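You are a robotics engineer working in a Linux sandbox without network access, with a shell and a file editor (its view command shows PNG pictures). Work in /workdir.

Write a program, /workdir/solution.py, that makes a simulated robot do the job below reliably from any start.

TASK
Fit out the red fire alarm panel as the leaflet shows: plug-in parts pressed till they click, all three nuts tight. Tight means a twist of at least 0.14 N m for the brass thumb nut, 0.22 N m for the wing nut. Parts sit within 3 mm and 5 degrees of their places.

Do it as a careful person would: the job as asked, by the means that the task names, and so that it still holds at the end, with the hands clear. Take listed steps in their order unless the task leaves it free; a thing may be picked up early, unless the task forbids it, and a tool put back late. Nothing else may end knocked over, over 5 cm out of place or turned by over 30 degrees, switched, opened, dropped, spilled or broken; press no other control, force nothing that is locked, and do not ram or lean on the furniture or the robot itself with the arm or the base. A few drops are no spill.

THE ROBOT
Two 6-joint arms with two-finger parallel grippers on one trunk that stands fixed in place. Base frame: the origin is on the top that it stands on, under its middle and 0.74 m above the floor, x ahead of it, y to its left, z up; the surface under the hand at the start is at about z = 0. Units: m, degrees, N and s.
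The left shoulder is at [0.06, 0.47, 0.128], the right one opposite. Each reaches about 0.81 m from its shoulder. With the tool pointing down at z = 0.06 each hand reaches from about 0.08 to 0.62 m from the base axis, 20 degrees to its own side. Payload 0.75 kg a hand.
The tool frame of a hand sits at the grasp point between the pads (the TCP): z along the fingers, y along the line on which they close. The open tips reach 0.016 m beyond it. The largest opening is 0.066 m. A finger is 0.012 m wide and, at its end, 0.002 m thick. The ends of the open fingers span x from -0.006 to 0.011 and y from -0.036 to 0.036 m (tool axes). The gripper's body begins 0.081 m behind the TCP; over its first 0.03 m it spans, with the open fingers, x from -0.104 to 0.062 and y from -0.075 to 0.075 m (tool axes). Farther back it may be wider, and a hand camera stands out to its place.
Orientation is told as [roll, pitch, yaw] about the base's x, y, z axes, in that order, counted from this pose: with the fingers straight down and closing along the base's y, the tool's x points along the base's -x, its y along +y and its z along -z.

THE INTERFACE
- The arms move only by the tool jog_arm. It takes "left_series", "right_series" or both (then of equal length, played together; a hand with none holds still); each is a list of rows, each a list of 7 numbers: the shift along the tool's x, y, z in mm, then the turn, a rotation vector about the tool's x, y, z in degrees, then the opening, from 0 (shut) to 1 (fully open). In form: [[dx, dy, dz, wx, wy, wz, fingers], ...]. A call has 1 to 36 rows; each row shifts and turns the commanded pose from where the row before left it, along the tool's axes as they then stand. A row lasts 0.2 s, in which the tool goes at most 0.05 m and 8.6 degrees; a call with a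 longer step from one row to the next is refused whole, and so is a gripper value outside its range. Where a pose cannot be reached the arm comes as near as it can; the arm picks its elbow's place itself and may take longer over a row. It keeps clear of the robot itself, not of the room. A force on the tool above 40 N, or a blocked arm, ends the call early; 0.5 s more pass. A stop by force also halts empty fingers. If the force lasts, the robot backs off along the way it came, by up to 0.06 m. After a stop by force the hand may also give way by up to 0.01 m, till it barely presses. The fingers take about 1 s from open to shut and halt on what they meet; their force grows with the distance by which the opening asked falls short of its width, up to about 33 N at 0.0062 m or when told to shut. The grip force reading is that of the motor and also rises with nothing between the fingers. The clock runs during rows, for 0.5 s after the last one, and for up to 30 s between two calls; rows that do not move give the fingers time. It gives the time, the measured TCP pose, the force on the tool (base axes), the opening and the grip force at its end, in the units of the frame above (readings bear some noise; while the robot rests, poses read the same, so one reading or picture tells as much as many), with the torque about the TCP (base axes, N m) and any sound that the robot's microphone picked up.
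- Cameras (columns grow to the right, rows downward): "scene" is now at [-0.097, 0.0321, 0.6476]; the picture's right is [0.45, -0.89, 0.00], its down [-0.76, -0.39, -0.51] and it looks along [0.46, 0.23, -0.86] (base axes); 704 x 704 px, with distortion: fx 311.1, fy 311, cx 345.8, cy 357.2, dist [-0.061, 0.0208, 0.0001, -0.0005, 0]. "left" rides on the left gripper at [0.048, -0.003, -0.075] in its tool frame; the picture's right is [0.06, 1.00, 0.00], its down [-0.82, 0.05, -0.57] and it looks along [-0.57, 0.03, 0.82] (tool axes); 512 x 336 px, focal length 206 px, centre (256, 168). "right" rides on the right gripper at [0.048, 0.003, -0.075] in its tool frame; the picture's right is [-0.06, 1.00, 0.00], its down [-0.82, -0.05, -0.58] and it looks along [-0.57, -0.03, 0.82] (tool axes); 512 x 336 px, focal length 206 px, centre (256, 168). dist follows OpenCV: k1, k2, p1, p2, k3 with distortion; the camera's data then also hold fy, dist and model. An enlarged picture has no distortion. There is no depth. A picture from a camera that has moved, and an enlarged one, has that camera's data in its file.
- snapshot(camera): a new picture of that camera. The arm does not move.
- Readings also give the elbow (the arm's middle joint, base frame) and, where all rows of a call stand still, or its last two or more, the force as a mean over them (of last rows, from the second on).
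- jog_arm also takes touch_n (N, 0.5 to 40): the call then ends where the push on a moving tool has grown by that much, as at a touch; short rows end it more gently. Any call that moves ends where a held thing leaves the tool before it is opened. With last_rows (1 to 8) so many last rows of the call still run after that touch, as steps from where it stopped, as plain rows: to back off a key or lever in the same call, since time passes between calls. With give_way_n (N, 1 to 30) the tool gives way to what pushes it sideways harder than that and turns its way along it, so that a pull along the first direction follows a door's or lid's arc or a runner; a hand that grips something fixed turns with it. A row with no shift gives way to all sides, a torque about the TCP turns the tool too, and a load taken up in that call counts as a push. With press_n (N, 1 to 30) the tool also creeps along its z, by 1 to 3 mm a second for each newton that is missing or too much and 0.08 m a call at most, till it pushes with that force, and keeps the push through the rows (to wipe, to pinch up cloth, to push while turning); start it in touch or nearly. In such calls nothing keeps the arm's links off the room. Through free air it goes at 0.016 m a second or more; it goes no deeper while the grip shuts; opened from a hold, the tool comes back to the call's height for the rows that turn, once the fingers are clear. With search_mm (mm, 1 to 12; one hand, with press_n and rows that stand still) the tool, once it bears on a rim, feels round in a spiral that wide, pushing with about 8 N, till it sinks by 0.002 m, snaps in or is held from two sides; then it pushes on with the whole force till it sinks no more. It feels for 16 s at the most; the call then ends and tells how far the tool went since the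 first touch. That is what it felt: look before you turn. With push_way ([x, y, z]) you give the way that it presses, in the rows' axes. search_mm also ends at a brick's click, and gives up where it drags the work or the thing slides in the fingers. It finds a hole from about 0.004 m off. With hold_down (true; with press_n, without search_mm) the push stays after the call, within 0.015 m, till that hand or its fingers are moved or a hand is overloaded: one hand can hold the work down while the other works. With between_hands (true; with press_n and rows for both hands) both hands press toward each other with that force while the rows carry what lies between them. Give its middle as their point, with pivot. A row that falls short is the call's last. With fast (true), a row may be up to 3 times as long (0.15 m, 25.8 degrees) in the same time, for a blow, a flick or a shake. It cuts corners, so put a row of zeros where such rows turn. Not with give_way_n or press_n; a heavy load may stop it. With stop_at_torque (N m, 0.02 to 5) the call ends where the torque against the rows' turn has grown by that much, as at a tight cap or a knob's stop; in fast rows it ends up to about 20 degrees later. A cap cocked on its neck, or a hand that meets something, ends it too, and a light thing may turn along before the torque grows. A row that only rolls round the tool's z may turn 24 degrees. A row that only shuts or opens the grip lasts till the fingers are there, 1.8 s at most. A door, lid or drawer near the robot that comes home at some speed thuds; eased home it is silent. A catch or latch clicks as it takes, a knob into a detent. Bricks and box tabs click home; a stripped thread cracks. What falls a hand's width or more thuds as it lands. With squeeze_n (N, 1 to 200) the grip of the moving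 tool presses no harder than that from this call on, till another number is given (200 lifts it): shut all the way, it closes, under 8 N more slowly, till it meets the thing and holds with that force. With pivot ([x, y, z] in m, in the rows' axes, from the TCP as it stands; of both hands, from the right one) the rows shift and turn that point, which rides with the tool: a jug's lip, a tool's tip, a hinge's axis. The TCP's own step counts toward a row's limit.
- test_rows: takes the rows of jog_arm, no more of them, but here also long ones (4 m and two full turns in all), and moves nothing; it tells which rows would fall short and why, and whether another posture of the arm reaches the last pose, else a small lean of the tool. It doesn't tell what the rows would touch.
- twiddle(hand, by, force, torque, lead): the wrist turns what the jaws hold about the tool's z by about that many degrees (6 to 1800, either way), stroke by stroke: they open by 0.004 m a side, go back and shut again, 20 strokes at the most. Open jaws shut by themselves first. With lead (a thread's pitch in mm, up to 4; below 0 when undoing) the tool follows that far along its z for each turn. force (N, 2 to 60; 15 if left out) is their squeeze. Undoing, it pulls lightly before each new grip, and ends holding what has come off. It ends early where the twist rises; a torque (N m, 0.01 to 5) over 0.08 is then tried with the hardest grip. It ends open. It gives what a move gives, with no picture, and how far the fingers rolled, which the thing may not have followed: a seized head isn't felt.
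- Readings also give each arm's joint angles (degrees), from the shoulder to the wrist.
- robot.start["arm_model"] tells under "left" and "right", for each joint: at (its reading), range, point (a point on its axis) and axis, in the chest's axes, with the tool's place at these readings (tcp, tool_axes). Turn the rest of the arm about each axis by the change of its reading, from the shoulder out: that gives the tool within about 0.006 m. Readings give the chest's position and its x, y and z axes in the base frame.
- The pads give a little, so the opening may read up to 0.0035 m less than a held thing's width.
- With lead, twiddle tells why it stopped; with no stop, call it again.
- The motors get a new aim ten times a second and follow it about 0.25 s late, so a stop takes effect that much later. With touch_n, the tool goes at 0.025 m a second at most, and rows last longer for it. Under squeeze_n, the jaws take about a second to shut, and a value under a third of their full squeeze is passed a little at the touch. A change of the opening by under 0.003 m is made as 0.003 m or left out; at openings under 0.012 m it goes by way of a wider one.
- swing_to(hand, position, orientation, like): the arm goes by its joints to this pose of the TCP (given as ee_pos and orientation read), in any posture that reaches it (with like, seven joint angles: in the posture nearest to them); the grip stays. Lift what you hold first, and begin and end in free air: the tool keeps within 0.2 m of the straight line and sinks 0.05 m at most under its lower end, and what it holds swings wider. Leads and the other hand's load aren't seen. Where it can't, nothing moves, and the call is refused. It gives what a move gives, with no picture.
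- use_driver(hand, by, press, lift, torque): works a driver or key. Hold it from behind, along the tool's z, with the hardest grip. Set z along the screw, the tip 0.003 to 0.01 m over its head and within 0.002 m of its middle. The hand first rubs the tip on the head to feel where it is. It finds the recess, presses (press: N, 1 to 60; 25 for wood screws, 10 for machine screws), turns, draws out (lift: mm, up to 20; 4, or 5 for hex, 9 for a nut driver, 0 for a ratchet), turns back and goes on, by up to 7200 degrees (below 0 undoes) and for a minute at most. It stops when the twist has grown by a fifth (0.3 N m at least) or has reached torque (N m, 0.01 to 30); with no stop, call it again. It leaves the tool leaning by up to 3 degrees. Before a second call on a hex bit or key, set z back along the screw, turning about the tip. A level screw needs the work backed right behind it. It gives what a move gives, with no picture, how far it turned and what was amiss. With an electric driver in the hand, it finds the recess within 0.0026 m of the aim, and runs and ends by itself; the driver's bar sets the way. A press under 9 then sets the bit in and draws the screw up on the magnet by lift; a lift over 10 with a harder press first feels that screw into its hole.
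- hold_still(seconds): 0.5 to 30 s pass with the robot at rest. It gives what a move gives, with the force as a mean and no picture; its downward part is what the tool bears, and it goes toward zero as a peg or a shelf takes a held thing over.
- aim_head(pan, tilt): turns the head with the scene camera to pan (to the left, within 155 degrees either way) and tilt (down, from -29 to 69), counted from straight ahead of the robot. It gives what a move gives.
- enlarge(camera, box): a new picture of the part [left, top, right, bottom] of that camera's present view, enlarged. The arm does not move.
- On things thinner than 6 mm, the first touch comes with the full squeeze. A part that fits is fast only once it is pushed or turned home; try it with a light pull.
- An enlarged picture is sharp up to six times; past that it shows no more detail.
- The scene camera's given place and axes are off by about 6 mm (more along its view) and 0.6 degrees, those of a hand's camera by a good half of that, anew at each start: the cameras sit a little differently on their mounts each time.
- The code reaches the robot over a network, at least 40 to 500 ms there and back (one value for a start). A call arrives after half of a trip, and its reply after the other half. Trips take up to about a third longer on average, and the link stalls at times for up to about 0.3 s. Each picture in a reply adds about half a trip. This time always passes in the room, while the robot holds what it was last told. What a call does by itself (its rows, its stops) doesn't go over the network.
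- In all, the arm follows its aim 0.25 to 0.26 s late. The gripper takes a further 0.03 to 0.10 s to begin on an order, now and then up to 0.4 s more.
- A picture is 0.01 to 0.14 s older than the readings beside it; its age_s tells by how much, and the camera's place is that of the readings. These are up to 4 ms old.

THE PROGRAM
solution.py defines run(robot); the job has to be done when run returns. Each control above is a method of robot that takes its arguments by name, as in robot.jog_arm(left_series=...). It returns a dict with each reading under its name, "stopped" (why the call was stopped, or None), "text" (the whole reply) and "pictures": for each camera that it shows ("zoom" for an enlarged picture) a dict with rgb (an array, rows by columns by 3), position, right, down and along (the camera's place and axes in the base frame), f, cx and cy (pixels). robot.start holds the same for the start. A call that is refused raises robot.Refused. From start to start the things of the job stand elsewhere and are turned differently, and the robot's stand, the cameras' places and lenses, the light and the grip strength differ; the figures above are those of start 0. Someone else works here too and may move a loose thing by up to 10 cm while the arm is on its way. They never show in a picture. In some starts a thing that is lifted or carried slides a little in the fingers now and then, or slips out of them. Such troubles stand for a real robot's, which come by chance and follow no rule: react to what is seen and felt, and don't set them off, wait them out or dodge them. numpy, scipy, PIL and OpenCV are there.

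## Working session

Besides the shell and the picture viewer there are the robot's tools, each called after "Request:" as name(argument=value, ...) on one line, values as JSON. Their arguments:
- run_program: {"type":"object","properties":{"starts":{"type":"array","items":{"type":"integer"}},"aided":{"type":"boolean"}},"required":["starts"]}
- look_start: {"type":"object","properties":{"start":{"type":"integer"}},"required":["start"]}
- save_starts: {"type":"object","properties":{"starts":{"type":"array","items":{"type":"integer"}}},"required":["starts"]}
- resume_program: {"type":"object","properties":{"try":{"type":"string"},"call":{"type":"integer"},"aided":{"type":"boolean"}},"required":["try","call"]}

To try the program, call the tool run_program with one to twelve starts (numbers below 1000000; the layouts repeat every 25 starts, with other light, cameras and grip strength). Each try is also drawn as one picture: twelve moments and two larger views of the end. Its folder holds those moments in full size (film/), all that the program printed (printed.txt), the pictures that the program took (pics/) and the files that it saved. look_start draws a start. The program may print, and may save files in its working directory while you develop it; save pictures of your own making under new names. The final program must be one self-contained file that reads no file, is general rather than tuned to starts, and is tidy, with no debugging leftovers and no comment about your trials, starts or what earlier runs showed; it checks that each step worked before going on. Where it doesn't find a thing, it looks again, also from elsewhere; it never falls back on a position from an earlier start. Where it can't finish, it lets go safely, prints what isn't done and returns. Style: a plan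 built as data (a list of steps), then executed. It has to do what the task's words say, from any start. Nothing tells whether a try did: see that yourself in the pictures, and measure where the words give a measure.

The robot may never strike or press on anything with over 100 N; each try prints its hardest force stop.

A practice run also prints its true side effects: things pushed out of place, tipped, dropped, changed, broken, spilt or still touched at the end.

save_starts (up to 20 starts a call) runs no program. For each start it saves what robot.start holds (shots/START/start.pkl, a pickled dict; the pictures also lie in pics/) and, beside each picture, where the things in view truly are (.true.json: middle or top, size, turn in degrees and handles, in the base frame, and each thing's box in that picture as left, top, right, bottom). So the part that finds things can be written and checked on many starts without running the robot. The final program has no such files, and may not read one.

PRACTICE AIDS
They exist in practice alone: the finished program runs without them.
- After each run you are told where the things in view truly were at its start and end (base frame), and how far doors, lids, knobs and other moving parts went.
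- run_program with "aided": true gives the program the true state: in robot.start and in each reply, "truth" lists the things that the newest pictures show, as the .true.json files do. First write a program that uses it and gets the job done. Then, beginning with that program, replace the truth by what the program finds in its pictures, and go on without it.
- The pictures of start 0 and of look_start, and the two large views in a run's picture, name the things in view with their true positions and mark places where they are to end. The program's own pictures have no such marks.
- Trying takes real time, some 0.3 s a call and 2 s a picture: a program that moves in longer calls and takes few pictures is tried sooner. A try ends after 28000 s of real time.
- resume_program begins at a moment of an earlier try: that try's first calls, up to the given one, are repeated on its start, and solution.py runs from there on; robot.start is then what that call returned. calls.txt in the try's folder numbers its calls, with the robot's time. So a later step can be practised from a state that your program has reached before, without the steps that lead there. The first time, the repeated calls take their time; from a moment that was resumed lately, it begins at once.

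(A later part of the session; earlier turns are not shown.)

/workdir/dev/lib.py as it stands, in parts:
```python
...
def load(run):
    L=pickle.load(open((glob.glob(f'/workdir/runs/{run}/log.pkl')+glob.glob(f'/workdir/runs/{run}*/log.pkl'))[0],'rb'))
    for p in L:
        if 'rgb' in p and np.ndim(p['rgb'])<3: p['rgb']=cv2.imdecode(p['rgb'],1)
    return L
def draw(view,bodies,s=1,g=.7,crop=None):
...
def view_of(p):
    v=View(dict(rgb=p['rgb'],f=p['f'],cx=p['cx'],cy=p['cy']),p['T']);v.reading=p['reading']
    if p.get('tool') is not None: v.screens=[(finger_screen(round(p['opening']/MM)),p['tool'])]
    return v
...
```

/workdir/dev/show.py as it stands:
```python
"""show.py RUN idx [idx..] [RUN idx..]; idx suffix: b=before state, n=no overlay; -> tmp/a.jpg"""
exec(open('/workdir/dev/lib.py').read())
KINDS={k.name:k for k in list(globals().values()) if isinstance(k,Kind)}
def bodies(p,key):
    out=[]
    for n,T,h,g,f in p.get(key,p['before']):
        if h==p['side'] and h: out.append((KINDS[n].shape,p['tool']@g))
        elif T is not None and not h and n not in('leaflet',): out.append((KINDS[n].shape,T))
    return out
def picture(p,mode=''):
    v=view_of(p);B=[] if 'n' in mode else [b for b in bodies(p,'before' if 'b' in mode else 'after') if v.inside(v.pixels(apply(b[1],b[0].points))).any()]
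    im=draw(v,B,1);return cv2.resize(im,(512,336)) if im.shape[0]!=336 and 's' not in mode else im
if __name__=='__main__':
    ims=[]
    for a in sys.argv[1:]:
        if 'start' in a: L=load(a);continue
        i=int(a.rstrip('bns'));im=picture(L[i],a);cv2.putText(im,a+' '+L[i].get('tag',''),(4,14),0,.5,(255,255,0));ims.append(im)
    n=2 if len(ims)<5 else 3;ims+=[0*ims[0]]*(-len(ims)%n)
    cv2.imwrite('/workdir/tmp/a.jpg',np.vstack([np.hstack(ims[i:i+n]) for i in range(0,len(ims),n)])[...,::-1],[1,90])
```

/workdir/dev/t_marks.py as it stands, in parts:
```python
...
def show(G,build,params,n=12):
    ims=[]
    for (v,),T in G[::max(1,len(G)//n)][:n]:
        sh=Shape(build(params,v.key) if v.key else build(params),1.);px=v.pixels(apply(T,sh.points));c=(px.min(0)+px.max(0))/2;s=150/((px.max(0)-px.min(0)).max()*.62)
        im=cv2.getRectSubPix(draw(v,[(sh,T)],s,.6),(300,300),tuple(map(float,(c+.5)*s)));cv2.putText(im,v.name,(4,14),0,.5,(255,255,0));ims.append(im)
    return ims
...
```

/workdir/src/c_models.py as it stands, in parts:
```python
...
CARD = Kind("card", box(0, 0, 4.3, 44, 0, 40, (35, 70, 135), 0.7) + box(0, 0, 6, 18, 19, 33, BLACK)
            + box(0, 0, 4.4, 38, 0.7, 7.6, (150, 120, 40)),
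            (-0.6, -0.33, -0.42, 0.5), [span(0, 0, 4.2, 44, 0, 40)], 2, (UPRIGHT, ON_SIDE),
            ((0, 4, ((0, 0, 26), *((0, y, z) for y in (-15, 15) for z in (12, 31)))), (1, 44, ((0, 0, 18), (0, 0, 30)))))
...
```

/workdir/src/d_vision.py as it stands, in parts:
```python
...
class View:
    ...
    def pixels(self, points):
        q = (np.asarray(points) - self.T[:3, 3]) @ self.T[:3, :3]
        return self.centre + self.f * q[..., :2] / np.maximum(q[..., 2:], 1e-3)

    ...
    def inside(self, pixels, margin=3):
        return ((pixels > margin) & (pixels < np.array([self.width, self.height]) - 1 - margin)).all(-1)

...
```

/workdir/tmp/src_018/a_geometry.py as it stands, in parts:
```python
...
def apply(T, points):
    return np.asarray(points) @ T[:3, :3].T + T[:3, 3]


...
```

View /workdir/tmp/a.jpg

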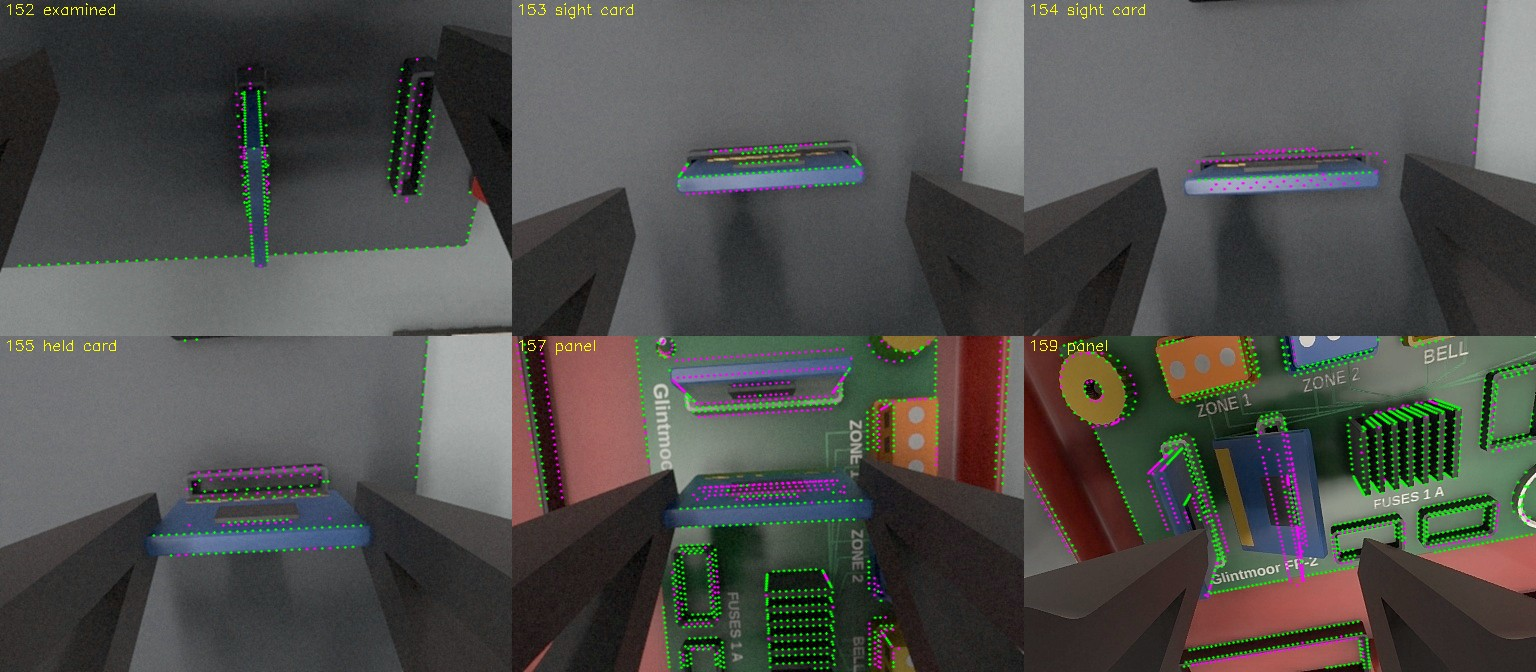

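```bash
cd /workdir; f(){ sed -n $2p runs/019_start$1/trace.txt | grep -v "swing\| n=" | cut -c1-170; }; echo 7; f 7 770,816; f 7 842,890; echo 8; f 8 735,812;  echo 11; f 11 770,930; sed -n 212,216p src/c_models.py; grep -n "HOLDER\|holder\|^MAT" src/c_models.py
```

```text
7
  held #148 [0.7] [ 0.2  0.  -0.9 -0.2 -0.   0.2] o=42.8
  panel #148 [(0.72, 1527)] [-0.  -0.1 -0.2 -0.1 -0.   0. ]
  held #149 [0.69] [-0.4 -0.1  0.2  0.2 -1.5 -0. ] o=42.8
  entered h 4.6 tilt 1
   HEARD [('heard', 'snap')] 1072.1
  let go [-0.1 -0.4  0.9 -1.3 -0.3  0.2]
   grip 51 -> 50.8 0.0 moved [-0.4 -0.   0.1 -0.1  0.1 -0. ] 
STEP 8 card 0.01076s
 route card l seat  cost 2.2 w=44 cpu 73
 * examine
  sight #151 [0.66, 0.66, 0.5, 0.64] [-2.  -0.2  1.3 -0.6  0.5  0.2] at [409.9  -7.1  26.2] low 6.2
 route card l seat  cost 1.9 w=44 cpu 73
 * pick
  sight #152 [0.32, 0.72, 0.32, 0.59] [-0.9 -3.5 -1.8  0.8 -0.1  0.4] at [409.1 -10.5  24.4] low 4.4
  sight #153 [0.57, 0.46, 0.47, 0.49] [-0.6 -0.2  1.3 -0.4 -0.1 -0.1] at [408.5 -10.8  25.8] low 5.6
   grip 0 -> 42.8 32.7 moved [ 1.8  0.9 -0.3 -0.1 -0.1  0.1] 
  held #154 [0.52, 0.46, 0.29, 0.46, 0.3, 0.28] [ 2.8 -0.4 -2.7  0.3  2.8 -0.5] o=42.8
 route card l seat  cost 0.7 w=44 cpu 74
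 * insert
  held #155 [0.42, 0.45, 0.41, 0.35, 0.37, 0.38] [ 3.7  0.5  2.5  0.7 -2.6  0.1] o=42.8
  panel #155 [(0.67, 706)] [-0.  -0.1 -0.  -0.  -0.  -0.2]
 route card l seat  cost 0.4 w=44 cpu 76
 * insert
  held #159 [0.33, 0.29, 0.37, 0.38, 0.35, 0.38] [ 2.  -0.1  5.7  1.7 -4.5  1. ] o=42.8
  panel #159 [(0.62, 739)] [-0.1 -0.2 -0.2  0.   0.  -0. ]
  held #160 [0.3, 0.34, 0.34, 0.32, 0.35, 0.28] [-0.   0.   2.2  0.  -4.4  0.1] o=42.8
  panel #160 [(0.62, 1395)] [ 0.  -0.1 -0.2 -0.   0.1 -0. ]
  held #161 [0.46, 0.32, 0.37, 0.35, 0.31, 0.31] [-0.7  0.2  1.3  1.1 -1.3  0.4] o=42.8
  panel #161 [(0.63, 1311)] [-0.2  0.2  0.1 -0.1  0.   0.1]
  held #162 [0.38, 0.25, 0.28, 0.28, 0.3, 0.29] [-1.  -0.1 -1.4 -0.4 -1.2 -0.5] o=42.8
  entered h 5.1 tilt 16
  let go [ 1.4 -0.2 -2.3 -0.9 -0.6 -0.6]
   grip 51 -> 50.8 0.1 moved [-0.  -0.1 -0.   0.  -0.1  0.2] 
 * push_home
  panel #163 [(0.63, 705)] [-0.2  0.1 -0.1  0.1 -0.  -0.1]
TROUBLE the card is not in its seat #163 [0.28, 0.22, 0.26, 0.24]
 * recover
 route card l seat  cost 0.7 w=44 cpu 78
 * examine
  sight #165 [0.23, 0.3, 0.28, 0.37, 0.3, 0.16, 0.29, 0.22, 0.23, 0.33, 0.45, 0.37, 0.43, 0.39, 0.41] [   0.5   13.8  -16.8  -24.2 -136.3 -110.1] at [373.2 360.5  22.1] l
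TROUBLE no way to handle the card #165 [0.37, 0.43, 0.39, 0.41]
 * recover
8
  entered h 0.9 tilt 1
  let go [-0.1  0.4  0.9  0.1  0.   0.1]
   grip 20 -> 19.8 0.0 moved [0.  0.5 0.  0.1 0.  0. ] 
STEP 7 card 0.0973s
 route card l seat  cost 4.0 w=44 cpu 74
 * examine
  sight #134 [0.33, 0.58, 0.34, 0.31] [ 0.6  1.9 -1.1 -5.6  0.3  0.8] at [416.5 -30.7  24.8] low 4.5
 route card l seat  cost 2.4 w=44 cpu 75
 * pick
  sight #135 [0.18, 0.63, 0.62, 0.4] [-0.4 -3.3  1.6  2.5 -0.  -0.4] at [416.1 -34.   26.4] low 6.1
  sight #136 [0.54, 0.54, 0.53, 0.3] [ 0.4 -0.1 -2.  -0.  -0.4 -0. ] at [416.5 -34.1  24.4] low 4.3
   grip 0 -> 42.9 25.2 moved [ 0.6  0.1 -1.4 -0.2  0.1 -0.2] 
  held #137 [0.53, 0.37, 0.38, 0.38, 0.33, 0.34] [ 0.8 -0.6  3.3 -1.9  3.1 -1.6] o=42.9
 route card l seat  cost 1.2 w=44 cpu 76
 * insert
  held #138 [0.45, 0.5, 0.5, 0.47, 0.49, 0.47] [-6.3  0.6  4.1  2.  -5.3  1.2] o=42.9
  panel #138 [(0.71, 784)] [ 0.6 -0.1  0.2 -0.1 -0.1  0. ]
  held #139 [0.69] [ 1.4  0.5 -0.2  1.6  1.6  0.7] o=42.9
  panel #139 [(0.7, 1325)] [-0.2 -0.1 -0.1 -0.2 -0.   0. ]
  held #140 [0.58] [-0.5  0.1 -0.8 -0.3 -1.1 -0.4] o=42.9
  entered h 0.6 tilt 15
  let go [-1.4  8.8 -6.7 -1.3 -0.5 -0.1]
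   grip 51 -> 51.2 0.0 moved [ 0.4  0.7 -0.2  0.1 -0.2 -0. ] 
 * push_home
  panel #141 [(0.7, 544)] [-0.2 -0.2 -0.6 -0.1 -0.1 -0.1]
TROUBLE the card is not in its seat #141 [0.31, 0.3, 0.29, 0.35]
 * recover
 route card l seat  cost 2.7 w=44 cpu 78
 * examine
TROUBLE the card is not where it was #143 [0.3, 0.32, 0.29, 0.25]
 * recover
11
  sight #140 [0.79, 0.79, 0.79, 0.75] [ 0.1  0.4  0.1  0.1 -0.  -0.2] at [161.2 159.9  10.6] low 0.1
  sight #141 [0.75, 0.72] [-0.1 -0.   0.1  0.  -0.   0. ] at [161.1 159.9  10.7] low 0.2
   grip 0 -> 11.8 33.5 moved [-0.5 -0.  -0.4  0.1 -0.  -0.1] 
  held #142 [0.64] [ 0.3  0.   0.1 -0.2  0.4  0. ] o=11.8
 route white plug l seat  cost 1.4 w=13 cpu 98
 * insert
  held #143 [0.42, 0.33, 0.32, 0.27, 0.33, 0.21] [ 0.9 -0.1 -0.2  0.2  1.4 -0.2] o=11.8
   marks [  0.  -7. -10. -16.] [ 10.   3. -10. -16.] 
  panel #143 [(0.71, 302)] [-0.2 -0.9 -0.   0.   0.1 -0.1]
  held #144 [0.44, 0.31, 0.2, 0.31, 0.34, 0.31] [-2.   0.   0.6  0.  -4.7  0.1] o=11.8
  panel #144 [(0.69, 566)] [0.  0.2 0.1 0.1 0.1 0.1]
  held #145 [0.39, 0.28, 0.26, 0.28, 0.29, 0.3] [ 0.  -0.   0.6  0.1  1.3 -0.1] o=11.8
  panel #145 [(0.7, 548)] [-0.  -0.  -0.   0.1  0.1  0. ]
  held #146 [0.46, 0.36, 0.27, 0.32, 0.34, 0.24] [ 0.9 -0.  -0.8 -0.1  1.1 -0. ] o=11.8
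  panel #146 [(0.7, 554)] [-0.   0.  -0.2  0.1  0.1 -0. ]
   !! stopped in row 2 (left hand): it sank and bears again, or is held from two sides; the commanded pose is now the measured one [] [423.7   6.7  48.2] [ -48.4   45.2  
   felt [-0.4 -0.1 -5.2 -0.2  0.  -0.2] ('stopped in row 2 (left hand): it sank and bears again, or is held from two sides; the commanded pose is now the measured one', a
  held #147 [0.37, 0.27, 0.26, 0.28, 0.3, 0.29] [ 0.5  0.  -0.3 -0.1  0.9  0.1] o=11.8
  entered h 2.9 tilt 16
   HEARD [('heard', 'snap')] 1046.2
  let go [ 0.2 -0.8  1.9 -0.9  0.6 -0. ]
   grip 20 -> 19.8 0.1 moved [ 0.3  0.3  0.   0.1 -0.1 -0.1] 
STEP 7 card 0.01050s
 route card r station  cost 4.2 w=44 cpu 104
 * examine
  sight #149 [0.57, 0.57, 0.57, 0.57] [-1.   0.2  0.6 -0.1 -0.2  1. ] at [ 418.  -236.1   25.7] low 5.7
 route card r station  cost 4.2 w=44 cpu 107
 * pick
  sight #150 [0.65, 0.65, 0.65, 0.62] [-0.  -0.5 -0.1  0.  -0.  -0.6] at [ 418.  -236.6   25.5] low 5.5
  sight #151 [0.59, 0.59, 0.59, 0.58] [ 0.1  0.1  0.1  0.   0.  -0.1] at [ 418.1 -236.4   25.6] low 5.6
   grip 0 -> 42.8 32.9 moved [-0.1 -0.6 -0.8  0.2  0.1  0.1] 
  held #152 [0.65] [-0.1 -0.1 -0.7  0.2 -1.1 -0.1] o=42.8
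 route card r station  cost 3.2 w=44 cpu 109
 * set_down
  held #153 [0.62] [-0.1  0.1  0.3 -0.2  0.   0. ] o=42.8
  let go [ 0.   0.  -0.2  0.1 -0.2  0. ]
   grip 51 -> 50.8 0.0 moved [-0.   0.1  0.2  0.   0.   0. ] 
 route card l seat  cost 0.9 w=44 cpu 111
 * pick
TROUBLE the card is not where it was #154 [0.2, 0.22, 0.17, 0.3]
 * recover
 route card l seat  cost 0.7 w=44 cpu 113
 * examine
  sight #156 [0.26, 0.25, 0.25, 0.67, 0.67, 0.44, 0.68, 0.44, 0.31, 0.57] [  7.5  13.4 -17.4 -75.2  44.2   0.4] at [168.1 -46.7   2.6] low -0.8
 route card r station  cost 5.1 w=44 cpu 116
 * examine
  sight #158 [0.6, 0.6, 0.6, 0.56] [0.5 0.9 0.3 0.4 0.1 0.8] at [ 418.  -183.8   25.5] low 5.5
 route card r station  cost 5.1 w=44 cpu 118
 * pick
  sight #159 [0.61, 0.64, 0.65, 0.52] [-0.4 -1.  -0.  -1.6  0.9 -0.2] at [ 417.5 -184.8   25.4] low 5.0
  sight #160 [0.52, 0.61, 0.59, 0.48] [ 0.1  0.3 -3.2 -0.8  2.6  0.4] at [ 417.7 -184.4   22.3] low 0.9
   grip 0 -> 43.2 33.0 moved [-0.   0.1 -0.2 -0.1 -0.   0. ] 
  held #161 [0.27, 0.26, 0.26, 0.27, 0.28, 0.28] [0. 0. 0. 0. 0. 0.] o=43.2
 route card r station  cost 4.0 w=44 cpu 120
 * set_down
  held #162 [0.49, 0.35, 0.35, 0.38, 0.3, 0.39] [-2.7  0.4  1.  -0.1 -1.6  0.2] o=43.2
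  let go [ 0.   0.  -2.2  0.  -0.   0.2]
   grip 51 -> 51.2 0.0 moved [-0.   0.1  0.1  0.   0.   0. ] 
 route card l seat  cost 1.6 w=44 cpu 121
 * pick
  sight #163 [0.35, 0.33, 0.44, 0.23] [ 2.3 -0.5 -0.1 -0.1 -6.6 -0.5] at [102.1 -40.7  19.9] low -0.3
  sight #164 [0.23, 0.3, 0.17, 0.41, 0.41, 0.39, 0.39, 0.13, 0.13, 0.21, 0.21, 0.2, 0.17, 0.16, 0.16, 0.27] [  -6.6   -2.1    4.9   12.1   -0.7 -179.5] at [ 95.6 -42.8  2
 route card l seat  cost 1.4 w=44 cpu 123
 * examine
  sight #166 [0.16, 0.33, 0.31, 0.67, 0.55, 0.67, 0.54, 0.27, 0.27, 0.58] [-13.9   1.7 -22.   -0.2 -92.8   0.1] at [ 81.7 -41.1   2.8] low -1.1
TROUBLE no way to handle the card #166 [0.54, 0.27, 0.27, 0.58]
 * recover
 * survey
CARD = Kind("card", box(0, 0, 4.3, 44, 0, 40, (35, 70, 135), 0.7) + box(0, 0, 6, 18, 19, 33, BLACK)
            + box(0, 0, 4.4, 38, 0.7, 7.6, (150, 120, 40)),
            (-0.6, -0.33, -0.42, 0.5), [span(0, 0, 4.2, 44, 0, 40)], 2, (UPRIGHT, ON_SIDE),
            ((0, 4, ((0, 0, 26), *((0, y, z) for y in (-15, 15) for z in (12, 31)))), (1, 44, ((0, 0, 18), (0, 0, 30)))))
RELAY = Kind("relay", box(0, 0, 15.3, 20, 0, 24, GREY, 0.8), (0.1, -0.03, -0.04, 0.18), None, 2, (ON_SIDE, ON_FRONT, UPRIGHT),
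```

```bash
cd /workdir; python3 dev/show.py 019_start7 151 152 153 154 155 157 019_start8 134 135 136 137 138 140
```

```text
(no output)
```

View /workdir/tmp/a.jpg

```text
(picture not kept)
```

```bash
cd /workdir; cat src/d_vision.py
```

```text
# ---------------------------------------------------------------------------
# Vision: shapes are matched to the edges of pictures.
# ---------------------------------------------------------------------------

def tone(rgb):
    """Colours on a scale where equal ratios look about equally far apart."""
    return np.log(np.asarray(rgb, np.float32) + np.float32(22))


def edge_maps(tones, faint):
    """How much edge there is in each of eight directions; a slope as small as faint counts half."""
    gx, gy = cv2.Scharr(tones, -1, 1, 0) / 32, cv2.Scharr(tones, -1, 0, 1) / 32
    xx, xy, yy = (gx * gx).sum(2), (gx * gy).sum(2), (gy * gy).sum(2)
    strength = np.hypot(xx - yy, 2 * xy)
    strength = strength / (strength + np.float32(faint) ** 2)
    angle = np.arctan2(2 * xy, xx - yy)
    maps = [strength * np.maximum(np.cos(angle - np.float32(k * math.pi / 4)), 0) ** 2 for k in range(8)]
    return [cv2.GaussianBlur(m, (0, 0), 0.7) for m in maps]


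def camera_pose(picture):
    axes = np.stack([picture["right"], picture["down"], picture["along"]], 1)
    return pose(picture["position"], Rotation.from_matrix(axes).as_matrix())


class View:
    """A picture without distortion, its camera's pose, and (shape, pose) pairs that may hide things in it."""

    def __init__(self, picture, T=None, screens=()):
        self.rgb = np.asarray(picture["rgb"])
        self.height, self.width = self.rgb.shape[:2]
        self.f = picture["f"]
        self.centre = np.array([picture["cx"], picture["cy"]]) - 0.5
        self.T = camera_pose(picture) if T is None else T
        self.screens = list(screens)
        self.reading = None

    @property
    @functools.lru_cache(maxsize=4)
    def tones(self):
        return cv2.GaussianBlur(tone(self.rgb), (0, 0), 0.8)

    def grain(self):
        steps = np.linalg.norm(self.tones[::4, 2::4] - self.tones[::4, :-2:4], axis=2) / 2
        return max(float(np.median(steps)), 0.003)

    def pixels(self, points):
        q = (np.asarray(points) - self.T[:3, 3]) @ self.T[:3, :3]
        return self.centre + self.f * q[..., :2] / np.maximum(q[..., 2:], 1e-3)

    def depth(self, points):
        return (np.asarray(points) - self.T[:3, 3]) @ self.T[:3, 2]

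    def rays(self, pixels):
        flat = (np.asarray(pixels) - self.centre) / self.f
        return np.concatenate([flat, np.ones_like(flat[..., :1])], -1) @ self.T[:3, :3].T

    def on_level(self, pixels, z):
        rays = self.rays(pixels)
        return self.T[:3, 3] + rays * ((z - self.T[2, 3]) / rays[..., 2:])

    def inside(self, pixels, margin=3):
        return ((pixels > margin) & (pixels < np.array([self.width, self.height]) - 1 - margin)).all(-1)

    def sample(self, image, pixels):
        grid = np.asarray(pixels, np.float32)
        grid = grid if grid.ndim == 3 else grid[:, None]
        values = cv2.remap(image, grid[..., 0], grid[..., 1], cv2.INTER_LINEAR, borderMode=cv2.BORDER_REPLICATE)
        return values if np.ndim(pixels) == 3 else values[:, 0]

    def screened(self, pixels):
        """Which of these pixels lie behind a screen."""
        mask = np.zeros((self.height, self.width), np.uint8)
        for shape, T in self.screens:
            for solid in shape.solids:
                cv2.fillConvexPoly(mask, cv2.convexHull(self.pixels(apply(T, solid.corners)).astype(np.int32)), 1)
        return self.sample(cv2.dilate(mask, np.ones((9, 9))), pixels) > 0

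    def cast(self, pixels, bodies):
        """What each pixel would show: depth, number of the body and of its solid, colour and face normal."""
        count = len(pixels)
        depth, which, part = np.full(count, 9.0), np.full(count, -1), np.full(count, -1)
        colour, normal = np.zeros((count, 3)), np.zeros((count, 3))
        rays = self.rays(pixels)
        for number, (shape, T) in enumerate(bodies):
            corners = apply(T, shape.boxes)
            spots = self.pixels(corners)
            low, high = spots.min(1), spots.max(1)
            ray, solid = np.nonzero((pixels[:, :1] > low[:, 0]) & (pixels[:, :1] < high[:, 0])
                                    & (pixels[:, 1:] > low[:, 1]) & (pixels[:, 1:] < high[:, 1]))
            if not len(ray):
                continue
            eye = apply(inverse(T), self.T[:3, 3])
            outside = (shape.planes[..., :3] @ eye + shape.planes[..., 3])[solid]
            rate = np.einsum("ijk,ik->ij", shape.planes[solid, :, :3], rays[ray] @ T[:3, :3])
            reach = -outside / np.where(np.abs(rate) < 1e-9, 1e-9, rate)
            entering = np.where(rate <= -1e-9, reach, -9.0)
            face, near = entering.argmax(1), entering.max(1)
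            hit = (near < np.where(rate > -1e-9, reach, 9.0).min(1)) & (near > 0) & (near < depth[ray])
            order = np.flatnonzero(hit)[np.argsort(-near[hit])]
            ray, solid = ray[order], solid[order]
            depth[ray], which[ray], part[ray] = near[order], number, solid
            colour[ray] = shape.colours[solid, face[order]]
            normal[ray] = shape.planes[solid, face[order], :3] @ T[:3, :3].T
        return depth, which, part, colour, normal

    @functools.lru_cache(maxsize=2)
    def slope(self, scale):
        """The edge maps at a reduced size."""
        small = cv2.resize(self.tones, None, fx=1 / scale, fy=1 / scale, interpolation=cv2.INTER_AREA)
        return edge_maps(small, 0.012 + 2.5 * self.grain / scale)


class Outline:
    """The edge points of a shape that a view should show, with the change of colour across each."""

    def __init__(self, view, shape, T, others=(), most=700):
        R = T[:3, :3]
        eye = apply(inverse(T), view.T[:3, 3])
        sight = unit(eye - shape.points)
        front_a, front_b = (sight * shape.face_a).sum(1) > 0, (sight * shape.face_b).sum(1) > 0
        bend = (shape.face_a * shape.face_b).sum(1)
        points = apply(T, shape.points)
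        pixels = view.pixels(points)
        wanted = (front_a ^ front_b) | (front_a & front_b & (bend < 0.9))
        wanted &= view.inside(pixels) & (view.depth(points) > 0.02) & (np.abs((sight * shape.along).sum(1)) < 0.97)
        index = np.flatnonzero(wanted)
        if len(index) > 2 * most:
            index = index[np.linspace(0, len(index) - 1, 2 * most).astype(int)]
        points, pixels = points[index], pixels[index]
        along = unit(view.pixels(points + shape.along[index] @ R.T * 1e-4) - pixels)
        across = np.c_[-along[:, 1], along[:, 0]]
        bodies = [(shape, T), *others, *view.screens]
        probes = np.vstack([pixels - 1.3 * across, pixels + 1.3 * across, pixels])
        depth, which, part, colour, normal = (a.reshape(3, len(index), *a.shape[1:]) for a in view.cast(probes, bodies))
        own = view.depth(points)
        depth = np.where((which == 0) & (part == shape.owner[index]), own, depth)
        shown = (depth[2] > own - 0.4 * MM) & (depth[:2] > own * (1 - 8 / view.f) - MM).all(0)
        shown &= (which <= len(others)).all(0)
        shades = tone(colour * (0.62 + 0.38 * np.clip(normal[..., 2:], -0.5, 1)))
        change = shades[1] - shades[0]
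        bare = (which[:2] < 0).any(0)
        hue = shades - shades.mean(2, keepdims=True)
        change[bare] = (hue[1] - hue[0])[bare]
        shown &= bare | (np.abs(change).max(1) > 0.01) | ((normal[0] * normal[1]).sum(1) < 0.9)
        shown &= (which[:2] >= 0).any(0)
        index = index[shown]
        outward = unit(shape.face_a[index] + shape.face_b[index])
        limb = unit(np.cross(sight[index], shape.along[index]))
        limb *= np.sign((limb * outward).sum(1))[:, None]
        bulge = np.where((front_a ^ front_b)[index, None], limb, outward)
        inward = (shape.face_a[index] + shape.face_b[index]) / np.maximum(1 + bend[index, None], 0.5)
        self.index = index
        self.points = apply(T, shape.points[index] + shape.bevel[index, None] * (bulge - inward))
        self.pixels, self.across, self.change = view.pixels(self.points), across[shown], change[shown]
        self.weight = np.where(bare | (np.abs(change).max(1) > 0.2), 1.0, 0.6)[shown]
        self.view = view

    def measure(self, reach):
        """Finds the picture's edges across each point, up to so many pixels away."""
        view = self.view
        steps = np.arange(-reach - 2, reach + 3.0)
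        line = self.pixels[:, None] + steps[:, None] * self.across[:, None]
        side = 1.5 * self.across[:, None, ::-1] * (1, -1)
        profile = sum(view.sample(view.tones, line + k * side) for k in (-1, 0, 1)) / 3
        slope = (profile[:, 2:] - profile[:, :-2]) / 2
        size = np.linalg.norm(slope, axis=2)
        before, here, after = size[:, :-2], size[:, 1:-1], size[:, 2:]
        peak = (here > before) & (here >= after)
        self.offsets = steps[2:-2] + np.clip(0.5 * (after - before) / np.maximum(2 * here - before - after, 1e-6), -1, 1)
        agree = (slope[:, 1:-1] * unit(self.change)[:, None]).sum(2) / (here + 1e-6)
        hue = self.change - self.change.mean(1, keepdims=True)
        despite_glare = (slope[:, 1:-1] * unit(hue)[:, None]).sum(2) / (0.35 * here + 0.01)
        agree = np.where(np.linalg.norm(hue, axis=1, keepdims=True) > 0.3, np.maximum(agree, despite_glare), agree)
        trust = 0.95 * np.minimum(np.linalg.norm(self.change, axis=1) / 0.7, 1)[:, None]
        clear = here ** 2 / (here ** 2 + (0.006 + 2 * view.grain) ** 2) * (0.6 + 0.4 * here / (here + 0.1))
        self.votes = peak * clear * (1 - trust * np.clip(0.6 - agree, 0, 1))

    def rates(self, about):
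        """Pixels across the edge for each of the six parts of a step of the shape."""
        view = self.view
        flat = (self.pixels - view.centre) / view.f
        push = np.c_[self.across, -(flat * self.across).sum(1)] @ view.T[:3, :3].T
        push *= (view.f / view.depth(self.points))[:, None]
        return np.c_[push, np.cross(self.points - about, push)]

    def match(self, moved, spread):
        """The likeliest edge offset for each point, and the faith in it."""
        odds = self.votes * np.exp(-0.5 * ((self.offsets - moved[:, None]) / spread) ** 2)
        total = odds.sum(1)
        return (odds * self.offsets).sum(1) / (total + 1e-9), self.weight * total / (total + 0.25)

    def agreement(self, moved, spread=1.0):
        return (self.votes * np.exp(-0.5 * ((self.offsets - moved[:, None]) / spread) ** 2)).max(1)


def doubt(position, angle, axes=None):
    """The stiffness that holds a fit to its guess, from the likely errors along and about each axis."""
    stiffness = np.diag(1 / np.r_[np.broadcast_to(position, 3), np.broadcast_to(angle, 3)] ** 2)
    frame = np.kron(np.eye(2), np.eye(3) if axes is None else axes[:3, :3])
    return frame @ stiffness @ frame.T


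class Fit:
    """A pose found in pictures: score is the share of the expected edges that are there."""

    def __init__(self, T, score=0.0, count=0, stiffness=None):
        self.T, self.score, self.count, self.stiffness = T, score, count, stiffness


def refine(views, shape, T, stiffness, others=(), spreads=(3.0, 1.5, 0.9), guess=None):
    """Moves a shape (or one shape for each view) till its edges lie on those of the views."""
    guess = T if guess is None else guess
    shapes = shape if isinstance(shape, list) else [shape] * len(views)
    fit = Fit(T)
    for spread in spreads:
        outlines = [o for o in (Outline(v, s, T, others) for v, s in zip(views, shapes)) if len(o.points)]
        if sum(len(o.points) for o in outlines) < 8:
            return Fit(T)
        for outline in outlines:
            outline.measure(int(2.5 * spread + 2))
        rates = [o.rates(T[:3, 3]) for o in outlines]
        step, away = np.zeros(6), difference(T, guess)
        for _ in range(5):
            seen, pull = np.zeros((6, 6)), -stiffness @ away
            for outline, J in zip(outlines, rates):
                offset, faith = outline.match(J @ step, spread)
                faith = faith / (0.5 + spread) ** 2
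                seen, pull = seen + (J.T * faith) @ J, pull + J.T @ (faith * offset)
            step = np.linalg.solve(seen + stiffness, pull)
        T = nudged(T, step)
        weights = np.concatenate([o.weight for o in outlines])
        agree = np.concatenate([o.agreement(J @ step) for o, J in zip(outlines, rates)])
        fit = Fit(T, float(agree @ weights / weights.sum()), len(weights), seen)
    return fit


def search(view, shape, poses, reach, others=(), grain=0.7 * MM, keep=3, level=True):
    """Slides each pose over the view by up to reach; gives the best few as (score, pose)."""
    found = []
    for T in poses:
        middle = apply(T, shape.middle)
        size = view.f / max(float(view.depth(middle)), 0.02)
        scale = int(np.clip(round(grain * size), 1, 10))
        outline = Outline(view, shape, T, others, most=160)
        if len(outline.points) < 8:
            continue
        maps = view.slope(scale)
        span = max(1, int(reach * size / scale))
        spots = np.rint((outline.pixels + 0.5) / scale - 0.5).astype(int)
        ways = np.rint(np.arctan2(outline.across[:, 1], outline.across[:, 0]) * 8 / math.pi).astype(int) % 8
        total = np.zeros((2 * span + 1, 2 * span + 1), np.float32)
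        height, width = maps[0].shape
        for (u, v), way, weight in zip(spots, ways, outline.weight):
            left, top = max(u - span, 0), max(v - span, 0)
            patch = maps[way][top:min(v + span + 1, height), left:min(u + span + 1, width)]
            top, left = top - v + span, left - u + span
            total[top:top + patch.shape[0], left:left + patch.shape[1]] += np.float32(weight) * patch
        total /= outline.weight.sum()
        for _ in range(min(keep, 2)):
            v, u = np.unravel_index(total.argmax(), total.shape)
            pixel = view.pixels(middle) + scale * np.array([u - span, v - span])
            there = view.on_level(pixel, middle[2]) if level else view.T[:3, 3] + view.rays(pixel) * view.depth(middle)
            found.append((float(total[v, u]), pose(there - middle) @ T))
            total[max(v - 3, 0):v + 4, max(u - 3, 0):u + 4] = 0
    return sorted(found, key=lambda f: -f[0])[:keep]


def fit_leaning(view, shape, fit, settle, others, grain):
    """Tries a thing tipped every way, as it is where it leans on something; settle fits it from a rough pose."""
    for tip in (24 * DEG, 12 * DEG):
        middle = apply(fit.T, shape.middle)
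        poses = [nudged(fit.T, np.r_[0, 0, 0, tip * math.cos(a), tip * math.sin(a), spin * DEG], middle)
                 for a in np.arange(8) * math.pi / 4 for spin in (-8, 8)]
        tipped = [settle(T) for _, T in search(view, shape, poses, 4 * MM + shape.size.max() / 10, others, grain, level=False)]
        fit = max([fit, *tipped], key=lambda f: f.score - 0.05 * (f is not fit))
    return fit


def mark_evidence(view, marked, T, others):
    """Above nothing where a view shows the marks that a block in this pose would show, below where it lacks them."""
    corners = view.pixels(apply(T, marked.boxes[0]))
    pixels = np.stack(np.meshgrid(*np.linspace(corners.min(0), corners.max(0), 70).T), -1).reshape(-1, 2)
    pixels = pixels[view.inside(pixels)]
    depth, which, part, colour, normal = view.cast(pixels, [(marked, T), *others, *view.screens])
    odd = (part > 0) & (colour != marked.colours[0, 0]).any(1)
    local = apply(inverse(T), view.T[:3, 3] + view.rays(pixels) * depth[:, None])
    inner = (which == 0) & ((np.abs(local - marked.middle) > marked.size / 2 - 1.3 * MM).sum(1) < 2)
    tones, evidence = view.sample(view.tones, pixels), 0.0
    for face in (T[:3, 2], -T[:3, 1]):
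        marks, plain = (inner & (normal @ face > 0.9) & wanted for wanted in (odd, part == 0))
        if min(marks.sum(), plain.sum()) > 15:
            oddness = np.linalg.norm(tones - np.median(tones[plain], axis=0), axis=1)
            evidence += np.clip(oddness[marks].mean() - 0.6 * oddness[plain].mean() - 0.1, -0.1, 0.1) * min(marks.sum() / 60, 1)
    return evidence
```

```bash
cd /workdir; cat dev/lib.py | head -40; cat dev/replay.py; cat > tmp/z1.py <<'EOF'
exec(open('/workdir/dev/show.py').read().split("if __name__")[0])
rows=[]
for run,i in (('019_start7',152),('019_start7',153),('019_start8',135),('019_start6',154)):
    p=load(run)[i];v=view_of(p);B=[b for b in bodies(p,'after') if b[0] is CARD.shape and v.inside(v.pixels(apply(b[1],b[0].points))).mean()>.9]
    c=v.pixels(apply(B[0][1],(0,0,.03))).astype(int)
    a=draw(v,[],3);b=draw(v,B,3);s=np.s_[c[1]*3-120:c[1]*3+100,c[0]*3-340:c[0]*3+340]
    rows.append(np.hstack([a[s],b[s]]))
cv2.imwrite('tmp/a.jpg',np.vstack(rows)[...,::-1],[1,92])
EOF
python3 tmp/z1.py; sed -n 786,800p runs/019_start8/trace.txt | cut -c1-150
```

```text
import sys,glob,pickle,time,os
os.environ.setdefault('OMP_NUM_THREADS','1')
for _f in sorted(glob.glob('/workdir/src/*.py')): exec(compile(open(_f).read(),_f,'exec'))
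sys.path.insert(0,'/workdir/dev')
from mont import mont
np.set_printoptions(precision=3,suppress=True,linewidth=200)
def load(run):
    L=pickle.load(open((glob.glob(f'/workdir/runs/{run}/log.pkl')+glob.glob(f'/workdir/runs/{run}*/log.pkl'))[0],'rb'))
    for p in L:
        if 'rgb' in p and np.ndim(p['rgb'])<3: p['rgb']=cv2.imdecode(p['rgb'],1)
    return L
def draw(view,bodies,s=1,g=.7,crop=None):
    im=(255*(view.rgb/255.)**g).astype('u1');im=cv2.resize(im,None,fx=s,fy=s,interpolation=cv2.INTER_CUBIC);allp=[]
    for i,(shape,T) in enumerate(bodies):
        o=Outline(view,shape,T,[b for j,b in enumerate(bodies) if j!=i],most=3000)
        if not len(o.points): continue
        o.measure(3);a=o.agreement(np.zeros(len(o.points)));allp.append(o.pixels)
        for p,k in zip((o.pixels+.5)*s-.5,a): cv2.circle(im,(int(round(p[0]*16)),int(round(p[1]*16))),12,(0,255,0) if k>.35 else (255,0,255),-1,cv2.LINE_AA,4)
    if crop and allp:
        c=(allp[0].min(0)+allp[0].max(0))/2*s;im=cv2.getRectSubPix(im,(crop,crop) if np.isscalar(crop) else crop,(float(round(c[0]))+.5,float(round(c[1]))+.5))
    return im
def bundle(build,params,groups,free=None,spreads=(3,2,1.5,1,1,.8),spacing=2.,hold=2.,stiff=None):
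    """groups: list of [views,T]; refines params (mm) and each T."""
    free=list(free or params);p0=dict(params)
    for spread in spreads:
        cache={}
        def get(key):
            if key not in cache:
                bd=(lambda p:build(p,key)) if key is not None else build
                shape=Shape(bd(params),spacing);D=[]
                for k in free:
                    for e in (1e-4,-1e-4):
                        s2=Shape(bd({**params,k:params[k]+e}),spacing)
                        if len(s2.points)==len(shape.points): D.append((s2.points-shape.points)/e);break
                    else: D.append(0*shape.points)
                cache[key]=shape,np.stack(D,-1)
            return cache[key]
        data=[]
        for g in groups:
            d=[]
exec(open('/workdir/dev/show.py').read().split("if __name__")[0])
FITS=[];_refine=refine
def refine(*a,**k): FITS.append(_refine(*a,**k));return FITS[-1]
U=np.r_[[1000]*3,[1/DEG]*3]
class FakeArm:
    def __init__(s,p): s.p=p;s.side=p['side'];s.tool=p['tool'];s.opening=p['opening']
    def look(s,*a,**k): return view_of(s.p)
    def holds(s,*a): return True
def job_at(p,key='before'):
    J=Job.__new__(Job);J.things=[];A=FakeArm(p)
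    for n,T,h,g,f in p[key]:
        t=Thing(KINDS[n]);t.T,t.holder,t.grasp,t.fitted=T,(A if h else None),g,f;t.width=(p['opening'] or 0)/MM+1;t.gripped=g;t.votes=np.zeros(4) if h or f else None;J.things.append(t)
    J.case,J.board=J.of_kind(CASE)[0],J.of_kind(BOARD)[0];FITS.clear();J.stale=False
    return J,A
def central(J,p):
    v=view_of(p);return min([t for t in placed(J.things) if not t.fitted and t.kind not in(MAT,REST)],key=lambda t:norm(v.pixels(t.middle)-v.centre))
def out(ims,n=2):
    ims=ims+[0*ims[0]]*(-len(ims)%n);cv2.imwrite('/workdir/tmp/a.jpg',np.vstack([np.hstack(ims[i:i+n]) for i in range(0,len(ims),n)])[...,::-1],[1,90])
class PlanArm:
    def __init__(s,side,y): s.side=side;s.shoulder=shift(.06,y,.128);s.joints=joint_angles(s.shoulder,pose((.24,y*1.06,.3),TOOL_DOWN))
def plan_job(run,i):
    p=load(run)[i];J,_=job_at(p,'after' if 'after' in p else 'before');J.arms=[PlanArm('left',.47),PlanArm('right',-.47)];J.shunned=[]
    for t in J.things:
        t.examined=True
        if t.holder: t.holder=J.arms[t.holder.side=='right']
    return J
def desc(r): return f"{r.thing.kind.name} {r.arm.side[0]} {'askew ' if r.askew else ''}w={r.width} tilt={tilts(r.thing.T@inverse(r.grasp))/DEG:.0f} c={r.cost:.1f} "+('seat' if r.station is None else f'station zz={r.station[2,2]:.1f}')
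  held #140 [0.58] [-0.5  0.1 -0.8 -0.3 -1.1 -0.4] o=42.9
  entered h 0.6 tilt 15
   1018s l n=1 d=[ 0.1 -0.1 -0.5] err=[ 0.1 -0.1  0.5 -0.1 -0.1  0.1] F=[ 4.9 -5.5 23.6] push=7  
   1019s l n=1 d=[-0.2  1.  -0.8] err=[-0.2  1.   0.2  0.  -0.2  0.1] F=[ 4.2 -6.3 33. ] push=12  
   1020s l n=1 d=[ 0.   1.2 -1. ] err=[ 0.   1.2  0.   0.1 -0.1 -0. ] F=[ 3.6 -5.6 34.7] push=14  
   1021s l n=1 d=[-0.2  1.2 -1.5] err=[-0.2  1.2 -0.5  0.1  0.1 -0.1] F=[ 2.9 -2.6 34.6] push=15  
   1022s l n=1 d=[-0.2  2.2 -1.6] err=[-0.2  2.2 -0.6  0.1  0.  -0. ] F=[ 3.6 -0.9 34.7] push=17  
  let go [-1.4  8.8 -6.7 -1.3 -0.5 -0.1]
   1023s l n=1 d=[0.2 0.4 0.3] err=[ 0.2  0.4  0.3  0.1  0.  -0.1] F=[ 2.4 -8.9  2.9]   
   grip 51 -> 51.2 0.0 moved [ 0.4  0.7 -0.2  0.1 -0.2 -0. ] 
   1026s l n=5 d=[-1.3  1.  38.3] err=[ 0.1  1.2 -1.7  0.2  0.2  0.2] F=[ 1.6  0.4 -9.3]   
 * push_home
   1028s l n=5 d=[  7.9 -10.7  -4.5] err=[ 0.1  0.8 -1.3  0.1  0.   0.1] F=[-8.1  7.3 -1.4]   
   1029s swing moved [ 0.3 -0.1  0.2] bias was [ 0.2 -0.1  0.1  0.2  0.1 -0. ] 
  panel #141 [(0.7, 544)] [-0.2 -0.2 -0.6 -0.1 -0.1 -0.1]
```

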